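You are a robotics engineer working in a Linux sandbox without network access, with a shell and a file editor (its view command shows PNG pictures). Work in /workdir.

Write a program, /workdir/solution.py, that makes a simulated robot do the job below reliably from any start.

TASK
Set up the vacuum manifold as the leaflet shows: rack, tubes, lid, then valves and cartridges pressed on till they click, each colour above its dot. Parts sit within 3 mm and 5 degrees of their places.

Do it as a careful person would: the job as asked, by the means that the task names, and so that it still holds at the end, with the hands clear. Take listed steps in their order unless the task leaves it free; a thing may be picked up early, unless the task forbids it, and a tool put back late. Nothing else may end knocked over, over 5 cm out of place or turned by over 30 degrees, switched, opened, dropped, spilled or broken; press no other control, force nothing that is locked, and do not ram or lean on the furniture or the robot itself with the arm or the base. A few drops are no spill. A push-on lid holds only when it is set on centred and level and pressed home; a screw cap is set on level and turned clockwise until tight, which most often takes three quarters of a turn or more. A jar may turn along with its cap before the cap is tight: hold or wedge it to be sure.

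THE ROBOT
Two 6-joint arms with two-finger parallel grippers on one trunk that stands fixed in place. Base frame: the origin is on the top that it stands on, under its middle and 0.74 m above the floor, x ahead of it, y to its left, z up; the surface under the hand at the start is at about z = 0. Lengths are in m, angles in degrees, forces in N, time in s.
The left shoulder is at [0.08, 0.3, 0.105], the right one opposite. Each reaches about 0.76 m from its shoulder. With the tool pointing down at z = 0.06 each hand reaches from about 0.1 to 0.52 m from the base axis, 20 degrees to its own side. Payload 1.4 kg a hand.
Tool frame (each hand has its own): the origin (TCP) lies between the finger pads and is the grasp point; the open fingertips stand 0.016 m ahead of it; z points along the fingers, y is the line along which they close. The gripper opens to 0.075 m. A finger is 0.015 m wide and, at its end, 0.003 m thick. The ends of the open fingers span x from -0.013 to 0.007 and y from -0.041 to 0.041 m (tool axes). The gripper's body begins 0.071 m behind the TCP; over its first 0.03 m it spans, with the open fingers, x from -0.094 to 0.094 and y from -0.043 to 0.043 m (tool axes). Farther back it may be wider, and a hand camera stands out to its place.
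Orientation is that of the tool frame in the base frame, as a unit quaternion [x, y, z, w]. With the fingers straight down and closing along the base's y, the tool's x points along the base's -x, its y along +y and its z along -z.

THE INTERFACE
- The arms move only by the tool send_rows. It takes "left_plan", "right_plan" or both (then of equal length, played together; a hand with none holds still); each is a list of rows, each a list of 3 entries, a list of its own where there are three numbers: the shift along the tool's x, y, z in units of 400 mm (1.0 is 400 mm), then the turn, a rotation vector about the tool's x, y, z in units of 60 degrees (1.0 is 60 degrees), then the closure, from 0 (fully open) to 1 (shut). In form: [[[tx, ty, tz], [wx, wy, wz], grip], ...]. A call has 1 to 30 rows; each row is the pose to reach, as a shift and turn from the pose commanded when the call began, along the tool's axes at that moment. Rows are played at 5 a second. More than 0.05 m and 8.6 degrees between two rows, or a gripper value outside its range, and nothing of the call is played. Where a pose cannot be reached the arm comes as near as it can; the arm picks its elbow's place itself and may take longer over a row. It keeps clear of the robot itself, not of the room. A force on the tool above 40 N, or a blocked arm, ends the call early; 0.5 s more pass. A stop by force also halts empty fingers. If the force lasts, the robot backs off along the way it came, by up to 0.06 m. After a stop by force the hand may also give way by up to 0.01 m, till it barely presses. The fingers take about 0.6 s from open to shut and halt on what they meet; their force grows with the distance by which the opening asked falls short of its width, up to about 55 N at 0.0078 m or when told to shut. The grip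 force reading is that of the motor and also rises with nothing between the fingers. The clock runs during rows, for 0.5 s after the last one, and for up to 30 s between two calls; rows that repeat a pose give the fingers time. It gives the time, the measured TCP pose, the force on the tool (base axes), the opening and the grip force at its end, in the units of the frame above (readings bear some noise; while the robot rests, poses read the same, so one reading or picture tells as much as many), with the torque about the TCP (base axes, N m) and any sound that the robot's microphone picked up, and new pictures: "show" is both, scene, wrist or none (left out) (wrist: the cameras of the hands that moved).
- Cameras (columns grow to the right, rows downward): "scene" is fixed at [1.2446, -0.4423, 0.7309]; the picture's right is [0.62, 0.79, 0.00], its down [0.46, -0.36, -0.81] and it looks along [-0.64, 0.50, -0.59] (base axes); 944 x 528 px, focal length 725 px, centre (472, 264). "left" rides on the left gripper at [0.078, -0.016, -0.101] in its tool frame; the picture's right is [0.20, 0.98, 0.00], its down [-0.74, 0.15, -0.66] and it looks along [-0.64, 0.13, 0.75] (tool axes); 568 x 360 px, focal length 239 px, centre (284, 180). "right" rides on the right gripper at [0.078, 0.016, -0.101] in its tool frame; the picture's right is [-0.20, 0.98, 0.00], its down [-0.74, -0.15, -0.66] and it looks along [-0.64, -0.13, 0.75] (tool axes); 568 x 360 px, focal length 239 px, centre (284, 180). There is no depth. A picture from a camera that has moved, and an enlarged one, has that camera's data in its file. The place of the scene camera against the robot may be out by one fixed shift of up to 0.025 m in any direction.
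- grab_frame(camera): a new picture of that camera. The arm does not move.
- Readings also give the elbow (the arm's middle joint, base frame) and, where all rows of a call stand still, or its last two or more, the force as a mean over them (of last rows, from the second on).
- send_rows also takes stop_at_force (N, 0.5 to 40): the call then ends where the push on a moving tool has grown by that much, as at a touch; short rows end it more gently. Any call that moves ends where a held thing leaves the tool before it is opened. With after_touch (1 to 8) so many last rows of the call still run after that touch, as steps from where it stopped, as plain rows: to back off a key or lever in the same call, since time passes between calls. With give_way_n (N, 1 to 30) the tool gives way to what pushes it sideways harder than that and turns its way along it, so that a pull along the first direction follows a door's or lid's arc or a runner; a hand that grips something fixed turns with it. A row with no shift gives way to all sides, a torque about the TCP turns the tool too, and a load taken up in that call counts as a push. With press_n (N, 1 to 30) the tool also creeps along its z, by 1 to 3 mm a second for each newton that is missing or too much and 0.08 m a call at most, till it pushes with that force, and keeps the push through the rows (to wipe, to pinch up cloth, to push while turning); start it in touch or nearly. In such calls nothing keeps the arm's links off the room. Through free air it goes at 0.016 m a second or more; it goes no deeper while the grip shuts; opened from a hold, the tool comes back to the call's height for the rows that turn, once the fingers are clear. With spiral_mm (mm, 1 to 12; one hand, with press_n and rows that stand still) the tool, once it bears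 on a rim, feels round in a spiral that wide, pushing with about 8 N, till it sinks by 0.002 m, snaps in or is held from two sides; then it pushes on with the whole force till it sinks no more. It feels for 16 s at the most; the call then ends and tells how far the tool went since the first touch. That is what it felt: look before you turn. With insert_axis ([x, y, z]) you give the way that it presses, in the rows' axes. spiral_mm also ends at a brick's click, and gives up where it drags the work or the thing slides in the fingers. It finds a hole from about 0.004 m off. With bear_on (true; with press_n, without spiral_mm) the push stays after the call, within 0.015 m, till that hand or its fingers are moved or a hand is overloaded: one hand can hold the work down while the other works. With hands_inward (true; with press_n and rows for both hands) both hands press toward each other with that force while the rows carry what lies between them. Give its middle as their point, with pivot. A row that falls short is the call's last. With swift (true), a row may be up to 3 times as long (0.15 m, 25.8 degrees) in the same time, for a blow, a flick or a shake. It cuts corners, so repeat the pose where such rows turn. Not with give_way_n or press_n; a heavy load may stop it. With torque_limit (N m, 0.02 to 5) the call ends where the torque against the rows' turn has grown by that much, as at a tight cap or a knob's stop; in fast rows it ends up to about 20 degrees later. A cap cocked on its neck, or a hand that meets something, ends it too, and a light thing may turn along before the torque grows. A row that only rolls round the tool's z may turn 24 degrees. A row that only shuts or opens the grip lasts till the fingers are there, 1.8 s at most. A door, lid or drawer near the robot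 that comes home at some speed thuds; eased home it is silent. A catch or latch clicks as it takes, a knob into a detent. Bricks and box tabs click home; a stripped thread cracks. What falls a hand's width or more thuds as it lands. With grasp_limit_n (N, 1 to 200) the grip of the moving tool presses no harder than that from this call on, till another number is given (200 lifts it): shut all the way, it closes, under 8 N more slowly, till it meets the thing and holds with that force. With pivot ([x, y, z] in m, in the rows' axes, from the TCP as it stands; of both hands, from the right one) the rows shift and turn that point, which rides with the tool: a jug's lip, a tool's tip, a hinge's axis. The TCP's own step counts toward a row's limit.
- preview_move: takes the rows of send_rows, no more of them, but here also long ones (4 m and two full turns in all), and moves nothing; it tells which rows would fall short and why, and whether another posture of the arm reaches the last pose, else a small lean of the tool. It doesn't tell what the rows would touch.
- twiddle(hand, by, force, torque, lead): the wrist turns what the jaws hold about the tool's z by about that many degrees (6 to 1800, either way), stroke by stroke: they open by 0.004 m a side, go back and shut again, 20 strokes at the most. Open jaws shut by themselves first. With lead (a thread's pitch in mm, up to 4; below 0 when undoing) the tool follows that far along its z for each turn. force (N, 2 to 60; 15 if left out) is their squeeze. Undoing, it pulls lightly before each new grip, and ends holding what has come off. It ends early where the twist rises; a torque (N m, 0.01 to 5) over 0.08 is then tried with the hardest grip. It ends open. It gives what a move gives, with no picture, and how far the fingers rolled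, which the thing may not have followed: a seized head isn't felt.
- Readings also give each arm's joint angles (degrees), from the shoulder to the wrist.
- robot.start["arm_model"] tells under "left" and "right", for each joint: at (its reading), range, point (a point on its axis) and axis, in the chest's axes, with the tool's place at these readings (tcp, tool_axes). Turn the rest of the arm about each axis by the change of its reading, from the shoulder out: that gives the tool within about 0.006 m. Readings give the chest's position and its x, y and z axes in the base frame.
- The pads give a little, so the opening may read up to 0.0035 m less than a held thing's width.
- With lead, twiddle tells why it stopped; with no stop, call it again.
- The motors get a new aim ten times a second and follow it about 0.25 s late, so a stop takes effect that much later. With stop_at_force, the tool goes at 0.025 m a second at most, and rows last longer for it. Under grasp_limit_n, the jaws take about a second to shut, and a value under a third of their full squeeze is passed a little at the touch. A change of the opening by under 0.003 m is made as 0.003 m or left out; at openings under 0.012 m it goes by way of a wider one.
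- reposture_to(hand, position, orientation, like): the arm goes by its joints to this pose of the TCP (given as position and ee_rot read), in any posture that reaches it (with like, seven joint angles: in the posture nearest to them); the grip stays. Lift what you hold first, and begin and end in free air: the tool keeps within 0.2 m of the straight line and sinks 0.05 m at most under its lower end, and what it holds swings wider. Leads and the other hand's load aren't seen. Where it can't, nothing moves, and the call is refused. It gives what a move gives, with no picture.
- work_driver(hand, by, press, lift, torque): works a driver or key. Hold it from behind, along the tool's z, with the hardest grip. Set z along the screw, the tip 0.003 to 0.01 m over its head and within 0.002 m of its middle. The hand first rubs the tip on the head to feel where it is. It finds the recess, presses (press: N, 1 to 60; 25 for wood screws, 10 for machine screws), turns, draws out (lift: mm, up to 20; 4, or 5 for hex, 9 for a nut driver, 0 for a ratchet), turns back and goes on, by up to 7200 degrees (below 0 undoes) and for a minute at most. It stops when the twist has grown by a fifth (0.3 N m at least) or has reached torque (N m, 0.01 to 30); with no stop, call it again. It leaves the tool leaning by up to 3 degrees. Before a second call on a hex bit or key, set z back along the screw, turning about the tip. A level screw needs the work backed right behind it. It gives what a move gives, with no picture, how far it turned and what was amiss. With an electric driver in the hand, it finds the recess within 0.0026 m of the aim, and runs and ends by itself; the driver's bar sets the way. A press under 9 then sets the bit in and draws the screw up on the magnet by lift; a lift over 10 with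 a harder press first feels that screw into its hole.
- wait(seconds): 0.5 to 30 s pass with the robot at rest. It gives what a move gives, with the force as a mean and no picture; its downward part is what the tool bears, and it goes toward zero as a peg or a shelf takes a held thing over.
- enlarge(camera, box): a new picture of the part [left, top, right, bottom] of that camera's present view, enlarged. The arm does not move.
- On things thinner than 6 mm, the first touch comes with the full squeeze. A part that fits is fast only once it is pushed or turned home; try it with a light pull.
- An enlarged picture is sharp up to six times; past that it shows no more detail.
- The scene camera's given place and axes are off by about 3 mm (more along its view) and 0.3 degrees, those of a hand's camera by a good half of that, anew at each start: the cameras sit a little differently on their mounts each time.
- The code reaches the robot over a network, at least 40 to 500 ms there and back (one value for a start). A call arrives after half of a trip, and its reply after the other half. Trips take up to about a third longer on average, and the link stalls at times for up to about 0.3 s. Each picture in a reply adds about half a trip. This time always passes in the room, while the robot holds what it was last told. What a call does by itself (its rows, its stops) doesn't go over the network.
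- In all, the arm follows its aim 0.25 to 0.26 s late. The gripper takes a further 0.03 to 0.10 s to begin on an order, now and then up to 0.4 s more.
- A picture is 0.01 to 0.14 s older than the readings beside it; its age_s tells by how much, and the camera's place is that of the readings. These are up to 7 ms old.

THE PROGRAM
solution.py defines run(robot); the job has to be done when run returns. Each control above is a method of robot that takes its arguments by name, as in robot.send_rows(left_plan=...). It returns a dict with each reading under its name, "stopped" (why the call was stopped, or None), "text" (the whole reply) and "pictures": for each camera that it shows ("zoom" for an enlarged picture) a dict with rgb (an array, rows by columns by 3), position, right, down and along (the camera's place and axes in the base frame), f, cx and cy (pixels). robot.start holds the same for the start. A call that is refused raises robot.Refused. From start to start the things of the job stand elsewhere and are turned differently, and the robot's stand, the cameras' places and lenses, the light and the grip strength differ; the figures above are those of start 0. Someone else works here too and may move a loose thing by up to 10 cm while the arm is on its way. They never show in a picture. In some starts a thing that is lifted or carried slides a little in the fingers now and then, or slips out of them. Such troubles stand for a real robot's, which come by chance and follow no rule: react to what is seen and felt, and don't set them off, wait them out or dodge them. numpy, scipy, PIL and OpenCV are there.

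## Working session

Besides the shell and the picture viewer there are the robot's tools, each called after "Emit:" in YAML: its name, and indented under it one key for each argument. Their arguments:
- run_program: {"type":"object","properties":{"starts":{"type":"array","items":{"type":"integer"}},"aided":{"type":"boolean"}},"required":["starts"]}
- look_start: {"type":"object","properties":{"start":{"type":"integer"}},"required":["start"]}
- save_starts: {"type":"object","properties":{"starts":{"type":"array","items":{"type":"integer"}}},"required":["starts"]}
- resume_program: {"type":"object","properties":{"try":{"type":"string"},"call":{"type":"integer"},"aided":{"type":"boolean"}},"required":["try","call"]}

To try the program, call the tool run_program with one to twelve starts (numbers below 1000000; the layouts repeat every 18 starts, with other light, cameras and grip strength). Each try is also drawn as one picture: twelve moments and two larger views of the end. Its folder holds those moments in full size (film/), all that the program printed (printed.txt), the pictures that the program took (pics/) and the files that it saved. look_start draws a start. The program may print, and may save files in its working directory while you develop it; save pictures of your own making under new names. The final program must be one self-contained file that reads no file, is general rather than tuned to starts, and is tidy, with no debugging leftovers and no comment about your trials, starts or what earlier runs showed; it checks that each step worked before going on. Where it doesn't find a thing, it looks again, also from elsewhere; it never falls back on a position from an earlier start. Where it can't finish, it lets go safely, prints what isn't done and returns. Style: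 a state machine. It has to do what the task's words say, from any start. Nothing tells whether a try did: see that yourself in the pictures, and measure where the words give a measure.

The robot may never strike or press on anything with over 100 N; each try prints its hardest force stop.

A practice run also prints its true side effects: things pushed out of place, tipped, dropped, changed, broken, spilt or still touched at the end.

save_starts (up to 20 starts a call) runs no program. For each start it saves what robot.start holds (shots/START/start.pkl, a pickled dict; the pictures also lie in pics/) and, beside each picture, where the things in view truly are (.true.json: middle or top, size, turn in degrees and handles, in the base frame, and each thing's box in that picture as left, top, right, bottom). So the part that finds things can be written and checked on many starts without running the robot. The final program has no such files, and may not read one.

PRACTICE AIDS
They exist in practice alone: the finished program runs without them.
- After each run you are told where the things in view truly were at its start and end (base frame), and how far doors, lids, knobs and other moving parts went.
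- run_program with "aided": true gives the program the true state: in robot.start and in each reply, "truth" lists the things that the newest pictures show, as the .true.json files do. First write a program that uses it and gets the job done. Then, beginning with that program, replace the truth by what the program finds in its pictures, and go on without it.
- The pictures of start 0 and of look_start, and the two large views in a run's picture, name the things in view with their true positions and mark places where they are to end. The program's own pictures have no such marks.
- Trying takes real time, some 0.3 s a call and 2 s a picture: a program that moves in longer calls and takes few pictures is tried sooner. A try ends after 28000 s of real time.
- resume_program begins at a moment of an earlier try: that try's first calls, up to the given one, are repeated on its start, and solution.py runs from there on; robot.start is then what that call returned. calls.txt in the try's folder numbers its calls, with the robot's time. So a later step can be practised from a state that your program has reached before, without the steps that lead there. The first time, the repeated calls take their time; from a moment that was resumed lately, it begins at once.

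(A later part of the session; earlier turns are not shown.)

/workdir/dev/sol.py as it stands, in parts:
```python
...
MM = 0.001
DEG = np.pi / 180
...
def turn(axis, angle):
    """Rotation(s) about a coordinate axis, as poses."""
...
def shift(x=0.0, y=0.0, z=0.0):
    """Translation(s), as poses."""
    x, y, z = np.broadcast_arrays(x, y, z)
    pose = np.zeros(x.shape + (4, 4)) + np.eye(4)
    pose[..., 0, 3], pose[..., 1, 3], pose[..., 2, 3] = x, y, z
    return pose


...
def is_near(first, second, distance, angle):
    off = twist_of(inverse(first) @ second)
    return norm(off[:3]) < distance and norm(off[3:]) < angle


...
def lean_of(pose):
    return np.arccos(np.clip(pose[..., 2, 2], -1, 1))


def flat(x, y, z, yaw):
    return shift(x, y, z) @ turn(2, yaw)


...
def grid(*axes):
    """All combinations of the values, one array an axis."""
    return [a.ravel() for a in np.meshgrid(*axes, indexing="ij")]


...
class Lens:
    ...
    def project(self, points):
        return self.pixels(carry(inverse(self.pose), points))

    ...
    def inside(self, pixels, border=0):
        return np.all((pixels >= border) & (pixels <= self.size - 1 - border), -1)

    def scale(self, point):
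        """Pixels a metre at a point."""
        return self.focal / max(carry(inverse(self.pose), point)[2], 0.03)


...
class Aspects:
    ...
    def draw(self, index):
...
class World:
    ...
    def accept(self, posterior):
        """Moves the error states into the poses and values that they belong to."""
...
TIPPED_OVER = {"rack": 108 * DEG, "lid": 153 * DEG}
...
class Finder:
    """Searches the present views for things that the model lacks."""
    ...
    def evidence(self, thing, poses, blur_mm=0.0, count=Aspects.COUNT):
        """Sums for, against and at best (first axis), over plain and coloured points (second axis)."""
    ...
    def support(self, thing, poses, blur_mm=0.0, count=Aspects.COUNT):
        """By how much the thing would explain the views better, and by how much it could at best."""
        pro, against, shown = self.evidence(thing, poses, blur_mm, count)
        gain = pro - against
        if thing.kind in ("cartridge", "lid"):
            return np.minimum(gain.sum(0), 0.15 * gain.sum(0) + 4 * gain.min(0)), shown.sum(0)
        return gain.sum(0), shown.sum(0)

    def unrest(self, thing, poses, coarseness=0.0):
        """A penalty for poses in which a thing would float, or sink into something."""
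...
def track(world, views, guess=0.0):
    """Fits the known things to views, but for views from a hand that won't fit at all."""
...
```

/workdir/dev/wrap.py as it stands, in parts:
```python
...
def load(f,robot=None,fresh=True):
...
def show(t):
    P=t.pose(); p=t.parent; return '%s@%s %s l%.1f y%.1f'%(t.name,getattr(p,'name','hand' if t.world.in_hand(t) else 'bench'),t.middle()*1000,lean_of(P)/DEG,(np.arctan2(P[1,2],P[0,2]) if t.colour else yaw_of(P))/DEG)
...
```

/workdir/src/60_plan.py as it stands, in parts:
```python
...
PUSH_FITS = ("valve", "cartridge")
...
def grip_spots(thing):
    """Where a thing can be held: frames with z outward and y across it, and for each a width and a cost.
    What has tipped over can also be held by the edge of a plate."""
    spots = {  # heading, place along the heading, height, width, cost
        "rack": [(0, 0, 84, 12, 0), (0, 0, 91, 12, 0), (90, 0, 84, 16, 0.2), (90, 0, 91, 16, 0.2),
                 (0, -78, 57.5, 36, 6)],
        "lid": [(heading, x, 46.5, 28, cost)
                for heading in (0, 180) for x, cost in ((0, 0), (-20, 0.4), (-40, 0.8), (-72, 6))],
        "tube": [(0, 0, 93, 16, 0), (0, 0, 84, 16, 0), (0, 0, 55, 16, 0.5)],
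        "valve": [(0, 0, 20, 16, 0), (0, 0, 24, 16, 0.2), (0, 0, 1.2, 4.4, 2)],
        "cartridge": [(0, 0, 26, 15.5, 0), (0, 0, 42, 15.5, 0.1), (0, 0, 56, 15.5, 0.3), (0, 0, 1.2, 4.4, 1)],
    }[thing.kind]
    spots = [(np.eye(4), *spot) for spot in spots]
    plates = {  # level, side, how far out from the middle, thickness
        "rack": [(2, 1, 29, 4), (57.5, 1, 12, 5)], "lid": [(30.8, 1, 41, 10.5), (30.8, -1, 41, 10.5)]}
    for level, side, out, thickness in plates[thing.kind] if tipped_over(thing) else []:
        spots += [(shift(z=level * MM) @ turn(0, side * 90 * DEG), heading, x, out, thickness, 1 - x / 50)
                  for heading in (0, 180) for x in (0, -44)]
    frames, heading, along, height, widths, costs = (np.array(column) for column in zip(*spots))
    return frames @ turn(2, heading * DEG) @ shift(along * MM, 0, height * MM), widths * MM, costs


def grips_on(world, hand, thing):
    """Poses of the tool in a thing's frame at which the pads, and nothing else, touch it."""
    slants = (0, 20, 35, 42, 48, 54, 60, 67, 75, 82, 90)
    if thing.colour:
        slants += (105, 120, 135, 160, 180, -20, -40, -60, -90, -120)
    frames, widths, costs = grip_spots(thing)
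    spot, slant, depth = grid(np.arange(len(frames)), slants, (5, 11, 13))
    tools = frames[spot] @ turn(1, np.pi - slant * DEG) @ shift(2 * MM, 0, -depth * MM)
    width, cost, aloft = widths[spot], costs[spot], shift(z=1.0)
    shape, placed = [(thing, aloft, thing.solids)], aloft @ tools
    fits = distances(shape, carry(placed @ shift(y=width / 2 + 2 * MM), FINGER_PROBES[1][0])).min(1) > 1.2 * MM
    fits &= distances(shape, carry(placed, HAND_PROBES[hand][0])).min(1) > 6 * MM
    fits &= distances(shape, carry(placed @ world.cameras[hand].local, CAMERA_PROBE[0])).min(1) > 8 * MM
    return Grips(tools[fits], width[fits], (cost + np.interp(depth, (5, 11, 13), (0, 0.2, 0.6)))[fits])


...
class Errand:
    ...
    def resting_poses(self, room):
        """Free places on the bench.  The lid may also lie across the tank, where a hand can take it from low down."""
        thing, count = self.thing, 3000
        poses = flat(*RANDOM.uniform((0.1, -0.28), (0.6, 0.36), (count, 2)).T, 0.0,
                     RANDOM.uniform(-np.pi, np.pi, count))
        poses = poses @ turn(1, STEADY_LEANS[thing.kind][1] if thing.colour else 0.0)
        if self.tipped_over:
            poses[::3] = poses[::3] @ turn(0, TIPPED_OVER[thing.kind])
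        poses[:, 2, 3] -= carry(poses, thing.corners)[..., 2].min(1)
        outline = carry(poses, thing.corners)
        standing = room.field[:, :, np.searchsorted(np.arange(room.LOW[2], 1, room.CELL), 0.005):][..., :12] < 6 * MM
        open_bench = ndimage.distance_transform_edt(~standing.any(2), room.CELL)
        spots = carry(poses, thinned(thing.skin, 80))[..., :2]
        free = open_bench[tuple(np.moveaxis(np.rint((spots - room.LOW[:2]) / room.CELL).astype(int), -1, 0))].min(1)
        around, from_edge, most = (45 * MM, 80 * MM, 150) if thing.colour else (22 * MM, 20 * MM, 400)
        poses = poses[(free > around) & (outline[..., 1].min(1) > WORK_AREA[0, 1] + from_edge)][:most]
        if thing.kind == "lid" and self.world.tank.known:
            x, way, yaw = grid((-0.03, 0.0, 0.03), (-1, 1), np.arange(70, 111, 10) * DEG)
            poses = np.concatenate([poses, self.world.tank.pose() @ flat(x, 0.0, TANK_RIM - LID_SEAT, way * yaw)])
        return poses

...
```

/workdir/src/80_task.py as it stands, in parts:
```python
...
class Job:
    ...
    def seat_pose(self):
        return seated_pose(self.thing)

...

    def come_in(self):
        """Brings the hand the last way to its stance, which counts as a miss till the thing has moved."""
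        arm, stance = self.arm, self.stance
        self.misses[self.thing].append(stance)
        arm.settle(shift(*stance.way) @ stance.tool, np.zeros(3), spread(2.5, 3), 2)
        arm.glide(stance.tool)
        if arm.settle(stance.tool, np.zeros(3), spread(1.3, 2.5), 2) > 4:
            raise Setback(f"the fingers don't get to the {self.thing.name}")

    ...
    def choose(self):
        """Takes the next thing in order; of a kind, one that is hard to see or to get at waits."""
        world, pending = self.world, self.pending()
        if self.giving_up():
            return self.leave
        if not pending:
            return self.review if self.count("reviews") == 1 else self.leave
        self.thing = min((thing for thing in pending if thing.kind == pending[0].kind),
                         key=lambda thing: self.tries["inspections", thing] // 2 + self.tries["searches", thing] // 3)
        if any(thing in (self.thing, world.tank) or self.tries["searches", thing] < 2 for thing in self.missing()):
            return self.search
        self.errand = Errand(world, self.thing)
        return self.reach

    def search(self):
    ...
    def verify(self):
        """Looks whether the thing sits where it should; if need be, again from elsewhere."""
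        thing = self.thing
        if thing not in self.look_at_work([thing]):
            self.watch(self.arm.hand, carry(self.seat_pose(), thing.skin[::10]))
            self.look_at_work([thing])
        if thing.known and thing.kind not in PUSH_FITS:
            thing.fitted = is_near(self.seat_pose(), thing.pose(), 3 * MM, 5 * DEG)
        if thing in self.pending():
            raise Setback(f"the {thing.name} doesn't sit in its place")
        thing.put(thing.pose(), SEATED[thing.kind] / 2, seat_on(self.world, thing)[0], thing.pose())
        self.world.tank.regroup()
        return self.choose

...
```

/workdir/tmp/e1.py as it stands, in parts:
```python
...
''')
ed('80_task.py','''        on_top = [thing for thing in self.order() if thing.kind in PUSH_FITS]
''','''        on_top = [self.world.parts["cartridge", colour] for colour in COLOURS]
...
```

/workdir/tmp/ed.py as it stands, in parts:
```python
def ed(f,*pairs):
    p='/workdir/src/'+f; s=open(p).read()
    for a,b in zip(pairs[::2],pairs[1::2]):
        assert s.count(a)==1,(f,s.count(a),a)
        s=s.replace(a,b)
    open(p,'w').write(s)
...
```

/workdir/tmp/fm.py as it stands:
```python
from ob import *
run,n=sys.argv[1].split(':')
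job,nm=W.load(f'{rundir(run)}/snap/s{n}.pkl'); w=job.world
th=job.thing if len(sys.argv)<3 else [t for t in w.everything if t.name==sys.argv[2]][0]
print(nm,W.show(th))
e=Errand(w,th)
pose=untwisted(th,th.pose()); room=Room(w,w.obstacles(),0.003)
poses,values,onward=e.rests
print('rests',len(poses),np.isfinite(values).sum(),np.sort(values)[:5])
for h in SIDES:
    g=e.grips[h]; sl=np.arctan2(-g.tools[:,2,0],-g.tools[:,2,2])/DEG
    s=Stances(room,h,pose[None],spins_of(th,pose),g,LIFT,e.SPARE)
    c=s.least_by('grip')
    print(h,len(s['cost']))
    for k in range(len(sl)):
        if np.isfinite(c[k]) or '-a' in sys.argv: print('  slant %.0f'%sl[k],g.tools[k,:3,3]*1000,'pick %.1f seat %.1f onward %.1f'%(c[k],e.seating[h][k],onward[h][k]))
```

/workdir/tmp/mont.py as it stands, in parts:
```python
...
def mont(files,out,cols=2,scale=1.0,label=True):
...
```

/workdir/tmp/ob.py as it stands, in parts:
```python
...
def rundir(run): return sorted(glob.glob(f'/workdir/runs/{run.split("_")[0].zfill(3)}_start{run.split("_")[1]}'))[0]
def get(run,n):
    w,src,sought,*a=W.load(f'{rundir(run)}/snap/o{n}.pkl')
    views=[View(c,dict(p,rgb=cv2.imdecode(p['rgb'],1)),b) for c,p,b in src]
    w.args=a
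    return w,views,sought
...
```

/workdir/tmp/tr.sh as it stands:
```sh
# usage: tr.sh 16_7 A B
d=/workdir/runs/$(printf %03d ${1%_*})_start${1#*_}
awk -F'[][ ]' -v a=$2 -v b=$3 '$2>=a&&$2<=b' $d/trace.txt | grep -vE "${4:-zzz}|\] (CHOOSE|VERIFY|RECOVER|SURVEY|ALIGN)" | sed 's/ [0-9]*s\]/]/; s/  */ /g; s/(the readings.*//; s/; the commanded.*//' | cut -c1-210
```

```bash
cd /workdir/tmp; python3 - <<'E'
from ed import *
ed('60_plan.py','''(0, 0, 24, 16, 0.2), (0, 0, 1.2, 4.4, 2)]''','''(0, 0, 24, 16, 0.2), (0, 0, 14, 16, 1.2), (0, 0, 1.2, 4.4, 2)]''')
E
cd ..; python3 build.py; cd tmp; python3 fm.py 22_77:413 | head -40; cat dry.py; sh tr.sh 22_83 596 700 settle | head -50
```

```text
choose blue valve@bench [240.7 173.3  14.4] l179.3 y68.7
rests 150 147 [3.3 3.3 3.3 3.3 3.3]
left 238
  slant 160 [-1.9  0.   9. ] pick 0.5 seat inf onward inf
  slant 160 [-2.6  0.   7.1] pick 0.7 seat inf onward inf
  slant -180 [2. 0. 9.] pick 0.3 seat inf onward inf
  slant -180 [2. 0. 7.] pick 0.5 seat inf onward inf
  slant -180 [ 2.  0. 11.] pick 0.8 seat inf onward inf
  slant 160 [0.2 0.  8.6] pick 1.0 seat inf onward inf
  slant 160 [-1.9  0.   3. ] pick 1.1 seat inf onward inf
  slant 160 [-2.6  0.   1.1] pick 1.3 seat inf onward inf
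  slant -180 [2. 0. 9.] pick 0.8 seat inf onward inf
  slant -180 [2. 0. 3.] pick 0.9 seat inf onward inf
  slant -180 [2. 0. 1.] pick 1.1 seat inf onward inf
  slant -180 [  2.    0.  -11.8] pick 1.6 seat inf onward inf
right 9
  slant 160 [-1.9  0.   9. ] pick 0.9 seat inf onward inf
  slant 160 [-2.6  0.   7.1] pick 1.0 seat inf onward inf
  slant 160 [0.2 0.  8.6] pick 1.3 seat inf onward inf
  slant 160 [-1.9  0.   3. ] pick 1.5 seat inf onward inf
  slant 160 [-2.6  0.   1.1] pick 1.7 seat inf onward inf
"""dry run of the planner over a surveyed world"""
from ob import *
def setq(w,h,q):
    a=w.arms[h]; a.set_reading(a.reading_for(q))
def slant(s):
    G=inverse(s.pose)@s.tool; return np.arccos(-G[2,2])/DEG*(-1 if G[2,0]>0 else 1)
def go(w,h,tool,rnd):
    q=w.joints_for(h,tool) if tool.ndim==2 else tool
    p=find_path(w,h,q); setq(w,h,q); return 'X' if p is None else ''
def errand(w,th,rnd):
    P={h:mirrored(h,PARKED) for h in SIDES}
    for h in SIDES: setq(w,h,P[h])
    e=Errand(w,th); s=(th.colour[0]+th.kind[0].upper() if th.colour else th.kind)+':'
    for k in range(5):
        for lw in (0,1.5,3,4.5):
            a=e.pick_up(lambda s:0,lw*MM)
            if a: break
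        if a is None: s+='NOPICK'; break
        h=a.hand; w.openings[h]=a.opening
        p=go(w,h,shift(*a.way)@a.tool,rnd); setq(w,h,w.joints_for(h,a.tool)); w.openings[h]=a.width-.0015
        th.put(a.pose,GRIPPED,w.hands[h]); setq(w,h,w.joints_for(h,shift(z=a.lift)@a.tool))
        b,seat=e.put_down(h)
        if b is None: s+='NOPUT'; break
        p+=go(w,h,shift(z=b.lift)@b.tool,rnd); w.openings[h]=b.opening
        th.put(b.pose,GRIPPED); setq(w,h,w.joints_for(h,shift(*b.way)@b.tool)); p+=go(w,h,P[h],rnd)
        s+='%s%.0f(%.0f%s%s)'%(h[0].upper(),slant(a),a.cost,p,'~%g'%lw if lw else '')+('d%.0f'%((ENTRY[th.kind]-b.lift)/MM) if seat and ENTRY[th.kind]-b.lift>.015 else '')+('^' if not seat and b.pose[2,3]>.05 else '')
        if seat: break
    else: s+='LOOP'
    for h in SIDES: setq(w,h,P[h])
    return s
def sim(job):
    w=job.world; rnd=np.random.default_rng(0); out=[]
    for th in job.order():
        out.append(errand(w,th,rnd)); hd,st=seat_on(w,th); th.put(hd.pose()@st,GRIPPED,hd)
    return ' '.join(out)
def first(run):
    import re
    d=rundir(run); n=re.search(r'\[(\d+) \d+s\] REACH',open(d+'/trace.txt').read())[1]
    return W.load(f'{d}/snap/s{n}.pkl')[0]
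if __name__=='__main__':
    for run in sys.argv[1:]: t=time.time(); print(run,sim(first(run)),'%.0fs'%(time.time()-t),flush=True)
[596] STAGED DROP red cartridge row 12 of 28
[596] !! Setback: the right arm stopped (staged): the held thing left the tool
[596] SEARCH 
[605] look 4.2s right hand [-0.4 -0.1 0.2] red cartridge@bench [647.7 99.2 8.9] l87.3 y-7.6;
[605] REACH red cartridge 
[605] INSPECT 
[609] look 2.4s right hand [ 0.2 -0.9 0.5] 
[609] REACH red cartridge 
[616] look 2.8s left hand [-0. 1.4 -0.3] 
[616] GRASP red cartridge@bench [647.7 99.2 9. ] l87.5 y-7.7 left slant 120 at [-10.3 -0. -7. ] open 10 cost 9.0 q [-13. 54. 61. 30. 19. -17.] 
[620] !! Setback: the fingers missed the red cartridge
[623] SEARCH 
[631] look 3.8s left hand [0. 0. 0.] red cartridge@bench [647.7 100.6 9.1] l87.6 y-2.5;
[631] REACH red cartridge 
[631] INSPECT 
[635] look 2.0s left hand [-0. 1.7 1.3] 
[635] REACH yellow cartridge 
[640] look 1.7s right hand [-0.1 -0.3 -0.6] 
[640] GRASP yellow cartridge@stand [266.9 17.4 44.1] l0.1 y-161.6 right slant -40 at [ 5.5 0. 51.7] open 34 cost 4.3 q [ 81. 23. 108. 50. 39. -89.] 
[644] CARRY w 14.2 
[646] LAY_DOWN 
[648] look 0.4s right hand [-1.1 0.7 -0.4] inhand [ 0.7 -0. 0.4 -0. 0. -0. ];
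[652] REACH yellow cartridge 
[659] look 1.5s left hand [-1.1 -0.6 -0.5] 
[659] GRASP yellow cartridge@bench [118.2 62.6 8.4] l87.6 y-95.3 left slant 82 at [-11.2 -0. 25.6] open 34 cost 1.2 q [-78. 11. 119. 56. -1. 18.] 
[664] CARRY w 14.2 
[670] look 1.4s left hand [-0.2 -1.4 0.1] inhand [ 0.4 0. -1. 0. -0.2 -0.1];
[678] look 1.1s left hand [-0.2 -0.7 -0.5] inhand [-0. -0. -0. 0. -0. 0.];
[680] SET_ON off [ 0.5 -0.2 13.4 -0.1 -0.4 -0. ] 
[681] PRESS off [ 2.3 0.5 7.2 0.1 -1.6 0. ] 
[682] send_rows TEXT ['heard: snap'] None
[682] press 25.0 height -1.0
[682] RELEASE off [ 0.3 0.7 -1. -0.1 0.1 0. ] 
[688] look 3.0s left hand [ 0. -1.2 -0.2] 
[688] REACH green cartridge 
[693] look 1.1s right hand [ 0.6 -0.3 0.2] 
[693] GRASP green cartridge@stand [319.1 16.9 44.2] l0.7 y-179.5 right slant -40 at [ 5.5 0. 51.7] open 34 cost 4.5 q [ 31. 29. 100. 51. -40. 91.] 
[698] CARRY w 14.2 
[700] STAGED DROP green cartridge row 8 of 19
[700] !! Setback: the right arm stopped (staged): the held thing left the tool
[700] SEARCH 
```

```bash
cd /workdir/tmp; python3 - <<'E'
from ed import *
ed('60_plan.py','''-90, -120)''','''-90, -120, -135, -145)''')
E
cd ..; python3 build.py; cd tmp; python3 fm.py 22_77:413 | grep -v "onward inf"; sh tr.sh 22_83 780 925 settle | grep -v "INSPECT\|REACH" | head -20;  python3 ob.py 22_83:609,616,635
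```

```text
choose blue valve@bench [240.7 173.3  14.4] l179.3 y68.7
rests 150 147 [3.3 3.3 3.3 3.3 3.3]
left 382
right 92
[782] look 2.1s left hand [ 0. -0.4 -0.6] 
[782] PUSH_OUT green cartridge@bench [212.6 41.6 15. ] l88.0 y-179.3 left stroke [-77. 0.8 0. ] cost 6.6 
[792] look 1.9s left hand [-0. 0. -0.] green cartridge@bench [159. 39.3 13.3] l94.4 y-174.1;
[799] look 2.0s left hand [ 0.1 0.3 -0.3] green cartridge@bench [158.1 38.3 8.9] l87.4 y-176.0;
[802] look 1.7s left hand [ 0.1 -0.4 0.1] 
[802] GRASP green cartridge@bench [158. 38.8 8.9] l87.6 y-175.3 left slant 75 at [-11.1 -0. 26.9] open 34 cost 1.5 q [-82. 6. 127. 46. -12. 93.] 
[805] CARRY w 14.2 
[812] look 2.1s left hand [-1.4 -1.2 0.5] inhand [ 0.5 -0. -4.8 0.1 5. -0.2];
[817] look 1.6s left hand [ 0. -1. -0.1] inhand [ 0.3 0. -0.6 -0. 0.6 0. ];
[818] SET_ON off [ 0.2 0.2 13.2 -0.1 0.4 0. ] 
[819] PRESS off [ 1.9 -2.5 7. -0.4 -1.2 -0. ] 
[820] send_rows TEXT ['heard: snap'] None
[820] press 25.0 height -0.6
[820] RELEASE off [ 0.9 0.8 -0.6 -0.3 -0.1 -0. ] 
[826] look 4.5s left hand [-0.5 -1.2 -0.4] 
[831] look 2.9s left hand [-0. 0. -0.] 
[837] look 2.7s left hand [0.6 1.4 1.3] 
[843] look 2.6s left hand [ 0. -0. -0.] 
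[849] look 2.8s left hand [-0.1 1.2 1.6] 
[855] look 3.2s left hand [0. 0. 0.] 
found ['red cartridge'] sure {'tank': 474, 'lid': 204, 'red valve': 223, 'yellow valve': 185}
22_83 609 3.3s ['red cartridge@bench [647.6  99.2   9. ] l87.4 y-7.5']
found ['red cartridge'] sure {'tank': 474, 'lid': 204, 'red valve': 223, 'yellow valve': 185}
22_83 616 3.5s ['red cartridge@bench [647.8  99.1   9.2] l87.6 y-7.7']
found ['red cartridge'] sure {'tank': 474, 'lid': 204, 'red valve': 223, 'yellow valve': 185}
22_83 635 2.8s ['red cartridge@bench [647.5 100.7   9. ] l87.5 y-2.9']
```

View /workdir/tmp/m.png

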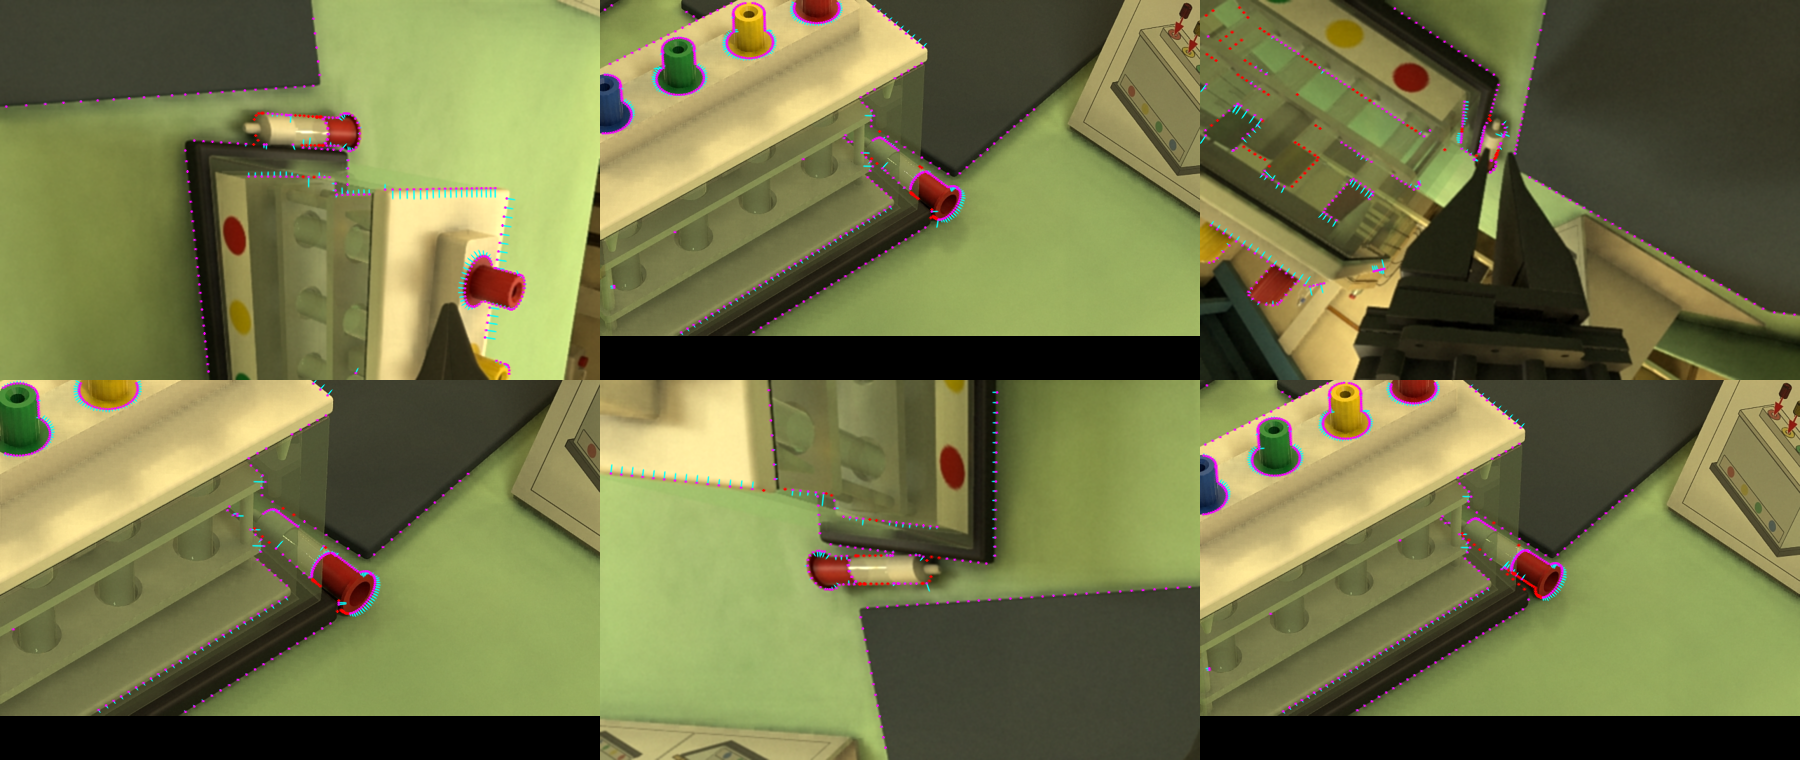

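```bash
cd /workdir/tmp; python3 - <<'E'
from ed import *
ed('60_plan.py','''-90, -120, -135, -145)''','''-90, -120)''',''' (0, 0, 14, 16, 1.2),''','',
'''        """Free places on the bench.  The lid may also lie across the tank, where a hand can take it from low down."""
''','''        """Free places on the bench.  The lid may also lie across the tank, where a hand can take it from low down,
        and a part that stands on its head may be let go before it lies quite flat."""
''',
'''            poses[::3] = poses[::3] @ turn(0, TIPPED_OVER[thing.kind])
''','''            poses[::3] = poses[::3] @ turn(0, TIPPED_OVER[thing.kind])
        elif lean_of(thing.pose()) > 150 * DEG:
            poses[::2] = poses[::2] @ turn(1, 27 * DEG)
''')
ed('80_task.py','''            return self.search
        self.errand''','''            return self.search
        if self.sits_by_itself():
            return self.verify
        self.errand''',
'''    def come_in(self):''','''    def sits_by_itself(self):
        """Whether the present thing is in its place and needs no pressing."""
        return self.thing.kind not in PUSH_FITS and is_near(self.seat_pose(), self.thing.pose(), 3 * MM, 5 * DEG)

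    def come_in(self):''',
'''            thing.fitted = is_near(self.seat_pose(), thing.pose(), 3 * MM, 5 * DEG)
''','''            thing.fitted = self.sits_by_itself()
''')
E
cd ..; python3 build.py; cd tmp; python3 fm.py 22_77:413 | grep -v "onward inf"; sh tr.sh 22_79 295 370 settle | head -30; sh tr.sh 22_82 360 440 settle | head -30;  python3 ob.py -v 22_79:310 22_82:376
```

```text
choose blue valve@bench [240.7 173.3  14.4] l179.3 y68.7
rests 150 145 [3.3 3.3 3.3 3.3 3.3]
left 123
  slant 160 [-1.9  0.   9. ] pick 0.5 seat inf onward 4.5
  slant 160 [-2.6  0.   7.1] pick 0.7 seat inf onward 4.7
right 4
  slant 160 [-1.9  0.   9. ] pick 0.9 seat inf onward 4.1
  slant 160 [-2.6  0.   7.1] pick 1.0 seat inf onward 4.3
[298] CARRY w 27.8 
[301] send_rows TEXT ['heard: thud'] None
[302] STAGED DROP lid row 18 of 24
[302] !! Setback: the left arm stopped (staged): the held thing left the tool
[302] SEARCH 
[310] look 9.1s left hand [-0.6 -0.4 -0.2] 
[310] SEARCH 
[316] look 9.4s left hand [ 0.2 -0.4 0.1] leaflet@bench [842.6 205.8 130. ] l0.0 y7.4;
[316] SEARCH 
[323] look 7.5s left hand [-0.1 0.6 0.4] 
[323] SEARCH 
[329] look 9.2s left hand [-0.1 0.6 0.1] 
[329] SEARCH 
[335] look 5.7s left hand [ 0.5 -0.7 0.2] 
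[335] SEARCH 
[341] look 7.4s left hand [-0.7 -1.3 0.1] 
[341] SEARCH 
[349] look 8.1s left hand [-0.3 -0.4 -0.1] 
[349] SEARCH 
[357] look 7.5s left hand [0.1 0.2 0.4] 
[357] SEARCH 
[363] look 8.5s left hand [-0.4 -0.8 -0.1] 
[363] SEARCH 
[363] !! The lid can't be found.
[363] LEAVE 
[367] !! Not in place: lid, blue valve, green valve, yellow valve, red valve, blue cartridge, green cartridge, yellow cartridge, red cartridge
[367] END ['rack', 'red tube', 'yellow tube', 'green tube', 'blue tube'] real 1700 cpu 180
[366] CARRY w 27.7 
[367] send_rows TEXT ['heard: thud'] None
[368] STAGED DROP lid row 8 of 23
[368] !! Setback: the right arm stopped (staged): the held thing left the tool
[368] SEARCH 
[376] look 5.7s right hand [-0.8 -0.3 -0.4] 
[376] SEARCH 
[382] look 5.7s right hand [-0. 0.3 0.1] 
[382] SEARCH 
[389] look 5.4s right hand [ 1. 0.1 -0.4] 
[389] SEARCH 
[395] look 5.7s right hand [-0.2 -0.1 0.1] 
[395] SEARCH 
[401] look 5.7s right hand [ 0. 0.1 -0.1] 
[401] SEARCH 
[407] look 5.4s right hand [-0.9 0.4 0.2] 
[407] SEARCH 
[414] look 5.0s right hand [-0.5 0.5 -0.3] 
[414] SEARCH 
[422] look 5.6s right hand [-0.2 -0.7 -0.2] 
[422] SEARCH 
[429] look 5.2s right hand [ 0.4 -0.2 0.1] 
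[429] SEARCH 
[429] !! The lid can't be found.
[429] LEAVE 
[433] !! Not in place: lid, blue valve, green valve, yellow valve, red valve, blue cartridge, green cartridge, yellow cartridge, red cartridge
[433] END ['rack', 'red tube', 'yellow tube', 'green tube', 'blue tube'] real 2018 cpu 209
 cand lid -0.02 [800. 274.  35.] 5; -0.03 [794. 302.  40.] 5; -0.03 [796. 271.  40.] 8; -0.08 [802. 251.  34.] 2;
 cand board 1.20 [463. 237.   4.] 0; 1.20 [462. 239.   4.] 0; 0.90 [471. 227.   4.] 0; 0.81 [490. 242.   4.] 0;
found [] sure {'tank': 206, 'green tube': 119, 'blue tube': 238}
22_79 310 10.0s []
 cand lid 0.00 [798. 286.  34.] 2; 0.00 [797. 303.  31.] 5; -0.00 [795. 305.  30.] 4; -0.01 [811. 254.  37.] 5;
found [] sure {'tank': 189, 'green tube': 227, 'blue tube': 110, 'red valve': 153, 'yellow valve': 173}
22_82 376 7.4s []
```

```bash
cd /workdir/tmp; python3 - <<'E'
from ob import *
ims=[]
for run,n,(x,y,z,yaw) in (('22_79',310,(.528,.179,.035,-99)),('22_82',376,(.244,.309,.027,48))):
    w,views,sought=get(run,n); print([t.name for t in sought],w.args,W.show(w.lid),W.show(w.tank))
    w.accept(track(w,views)[0]); w.aim(views)
    f=Finder(w,views); th=w.lid
    P=flat(x,y,z,yaw*DEG)@shift(*-th.centre)
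    dx,dy=grid(np.arange(-20,21,4)*MM,np.arange(-20,21,4)*MM)
    Ps=shift(dx,dy)@P
    g,s=f.support(th,Ps); k=g.argmax(); print(g[k],s[k],dx[k],dy[k]); print(f.evidence(th,Ps[k][None])[...,0].round(2).tolist())
    print('coarse',f.support(th,Ps[k][None],10,45), f.unrest(th,Ps[k][None]))
    for v in views[:3]: ims.append(draw(w,v,600/v.size[0]))
mont(ims,'m.png',3)
E
```

```text
['lid'] [2.0] lid@bench [505.2   4.   56.4] l26.9 y99.1 tank@bench [569.1 -24.1  62.3] l0.2 y-0.5
-4.097682598039216 2.9625 0.02 -0.004
[[0.39, 0.01], [1.36, 0.35], [2.2, 0.76]]
coarse (array([-3.9]), array([3.2])) [0.]
['lid'] [2.0] lid@bench [395.1 203.   48.3] l13.9 y36.4 tank@bench [567.4   1.4  62.2] l0.2 y0.2
0.002216299019607841 1.190625 0.016 -0.016
[[0.19, 0.0], [0.18, 0.0], [0.95, 0.24]]
coarse (array([-0.5]), array([1.2])) [0.]
```

View /workdir/tmp/m.png

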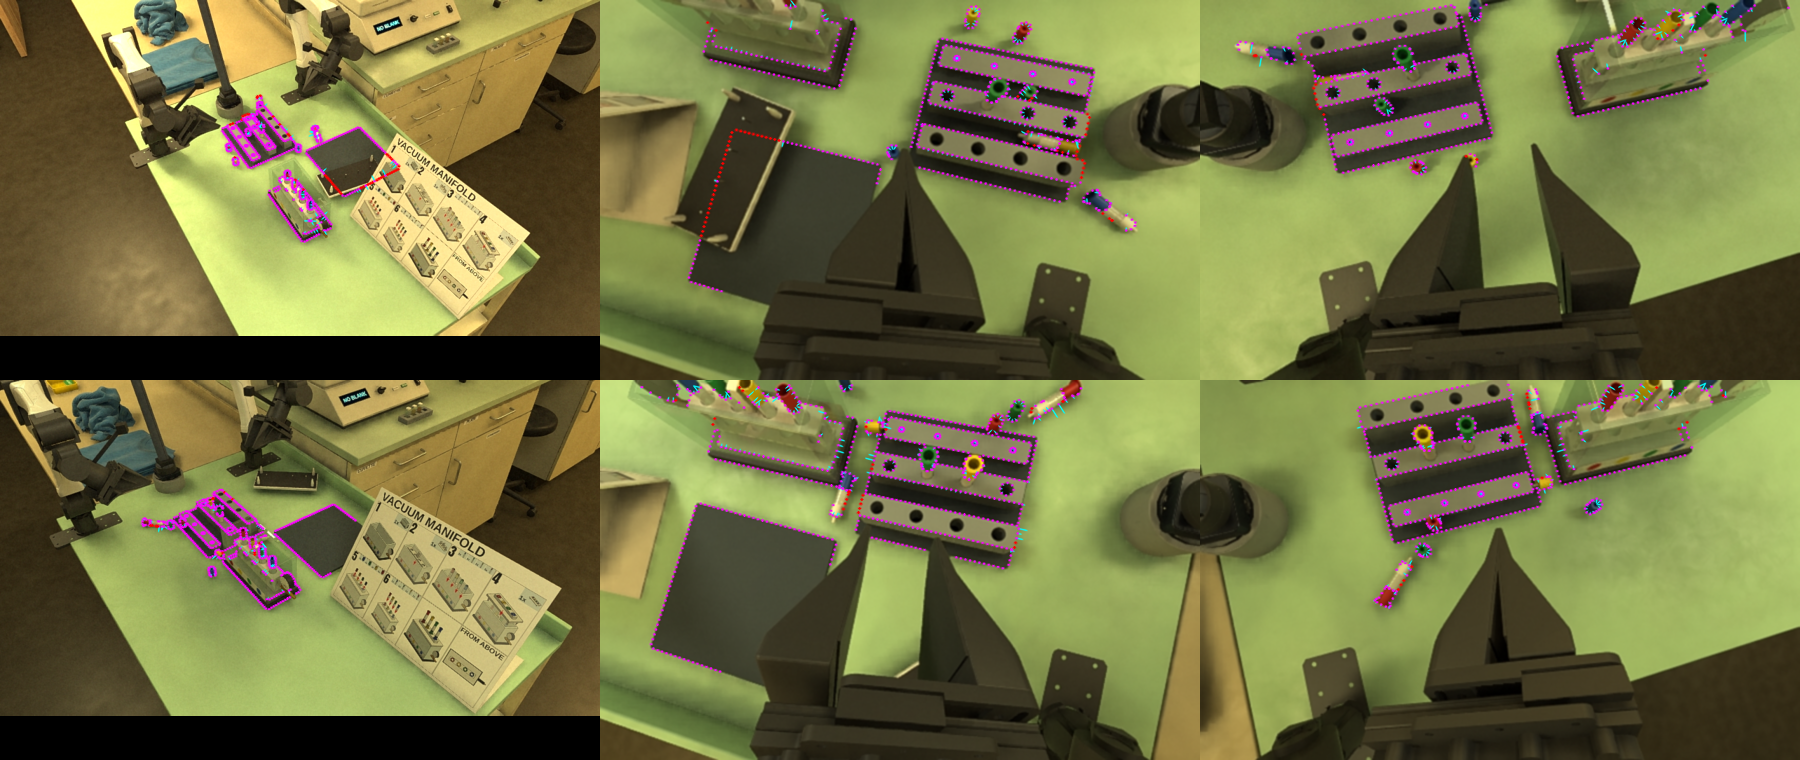

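```bash
cd /workdir/tmp; sed -n 125,226p ../src/20_shapes.py; python3 - <<'E'
from ob import *
ims=[]
for run,n,c in (('22_79',310,(.538,.179,.035)),('22_79',316,(.538,.179,.035)),('22_79',323,(.538,.179,.035)),('22_82',376,(.244,.309,.027)),('22_82',389,(.244,.309,.027)),('22_82',395,(.244,.309,.027))):
    w,views,sought=get(run,n); w.aim(views)
    _,src,*_=W.load(f'{rundir(run)}/snap/o{n}.pkl')
    for v,(cam,p,b) in zip(views,src):
        px=v.project(np.array(c)); s=v.scale(np.array(c))*.12
        if v.inside(px[None].astype(int))[0] and s>90:
            im=cv2.imdecode(p['rgb'],1)[...,::-1]; k=im.shape[1]/v.size[0]
            M=np.array([[250/s/k,0,250-px[0]*250/s],[0,250/s/k,250-px[1]*250/s]]); ims.append(cv2.warpAffine(np.ascontiguousarray(im),M,(500,500),flags=cv2.INTER_CUBIC))
mont(ims[:8],'m.png',4)
E
```

```text
def disc(x, y, z, radius, paint, traced=True):
    return post(x, y, z, z + 0.05, radius, paint, traced=traced, hard=False)


PORT_X = {colour: (k - 1.5) * 44 * MM for k, colour in enumerate(COLOURS)}
SLOT_X = (np.arange(4) - 1.5) * 52 * MM
SLOT_Y = {"valve": -62 * MM, "cartridge": 0.0, "tube": 62 * MM}
RAIL_TOP = {"valve": 20 * MM, "cartridge": 36 * MM, "tube": 46 * MM}
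BOARD_TOP = 8 * MM
TANK_FLOOR, TANK_RIM = 12 * MM, 124 * MM
RACK_FLOOR, RACK_DECK = 4 * MM, 60 * MM
LID_SEAT, LID_TOP = 25.5 * MM, 53 * MM
TIP = 8 * MM
LENGTH = {"tube": 100 * MM, "valve": 29 * MM, "cartridge": 74 * MM}


def stand_shape(_):
    solids = [Box(110, 95, (0, 8), "dark", 2)]
    for kind, hole in (("valve", 3.5), ("cartridge", 8.5), ("tube", 8.9)):
        y, top = SLOT_Y[kind] / MM, RAIL_TOP[kind] / MM
        solids.append(Box(100, (y - 15, y + 15), (8, top - 0.05), "shade"))
        solids.append(Box(100, (y - 15, y + 15), (top - 0.05, top), "grey", traced=False, hard=False))
        solids += [disc(x / MM, y, top, hole, "dark", traced=kind != "tube") for x in SLOT_X]
    return solids


def board_shape(_):
    return [Box(115, 115, (0, 8), "dark", 2)]


def leaflet_shape(_):
    sheet = [(x, y + back, z) for x in (-208, 208) for y, z in ((0, 0), (155, 260)) for back in (0, 4)]
    prop = [(x, y, z) for x in (-208, 208) for y, z in ((10, 0), (180, 0), (180, 3), (12, 3))]
    return [Hull(sheet, "paper"), Hull(prop, "unknown")]


def tank_shape(_):
    solids = [Box(108, 52, (0, 12), "dark", 2.5),
              Box(96, (-46.3, -46), (17, 41), "white", traced=False, hard=False),
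              Box(96, (-46, -45.8), (17, 41), "unknown", traced=False, hard=False),
              Rod((126, -8, 85), (126, 8, 85), 20, "hand"),
              Rod((126, -8.05, 85), (126, -8, 85), 17.5, "white", traced=False, hard=False),
              Rod((102, 0, 52), (154, 0, 52), 7, "unknown", traced=False)]
    for side in (-1, 1):
        solids.append(Box(102, sorted((38 * side, 46 * side)), (12, 124), "glass", traced=False))
        solids.append(Box(sorted((94 * side, 102 * side)), 38, (12, 124), "glass", traced=False))
    return solids + [Rod((x / MM, -46.1, 29), (x / MM, -46.4, 29), 9, colour, traced=False, hard=False)
                     for colour, x in PORT_X.items()]


def rack_shape(_):
    solids = [Box(92.5, 36.5, (0, 4), "white", 1.5), Box(91, 18, (15, 20), "white"),
              Box(91, 18, (55, 60), "white"), Box(8, 6, (60, 98), "white", 2)]
    solids += [post(x, y, 4, 55, 3, "white") for x in (-84, 84) for y in (-12, 12)]
    return solids + [disc(x / MM, 0, z, 10.5, "unknown", traced=False) for x in PORT_X.values() for z in (20, 60)]


def lid_shape(_):
    solids = [Box(104, 48, (28, 36), "white", 2), Box(86, 14, (36, 53), "white"),
              Box(102, 46, (25.5, 28), "dark", traced=False)]
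    solids += [post(x, y, 0, 28, 3.5, "unknown", traced=False) for x in (-89.5, 89.5) for y in (-33, 33)]
    for colour, x in PORT_X.items():
        solids += [disc(x / MM, 0, 53, 12, colour), disc(x / MM, 0, 53.05, 5, "white")]
    return solids


def tube_shape(colour):
    return [post(0, 0, 74.5, 100, 8, colour), post(0, 0, 0, 74.5, 8, "clear", traced=False)]


def valve_shape(colour):
    return [post(0, 0, 8, 29, 8, colour), post(0, 0, 0, 8, 2.2, "white", traced=False)]


def cartridge_shape(colour):
    return [post(0, 0, 51.5, 72.5, 7.8, colour), post(0, 0, 72.5, 74, 10.7, colour),
            post(0, 0, 30, 51.5, 7.7, "milky"), post(0, 0, 12, 30, 7.7, "white"),
            post(0, 0, 0, 12, 2.2, "white", traced=False)]


SHAPES = {"stand": stand_shape, "leaflet": leaflet_shape, "board": board_shape, "tank": tank_shape,
          "rack": rack_shape, "lid": lid_shape, "tube": tube_shape, "valve": valve_shape,
          "cartridge": cartridge_shape}


def finger_shape(side):
    """A finger in the tool frame, with its pad in the plane y = 0."""
    def wedge(outline):
        return Hull([(x, side * y, z) for x, z, thick in outline for y in (0, thick)], "hand")
    return [wedge([(3.5, 18, 3), (-7, 18, 3), (6.5, -10, 9), (-33, -10, 9)]),
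            wedge([(6.5, -10, 9), (-33, -10, 9), (6.5, -48, 23), (-68, -48, 23)]),
            wedge([(6.5, -48, 23), (-68, -48, 23), (-92, -56, 23), (6.5, -72, 23), (-92, -72, 23)])]


def hand_shape(side):
    return [Box((-92, 5), 48, (-92, -64), "hand", traced=False),
            post(-44, 0, -200, -92, 31, "hand", traced=False),
            Rod((-20, 5 * side, -135), (86, 17 * side, -112), 7, "hand", traced=False)]
```

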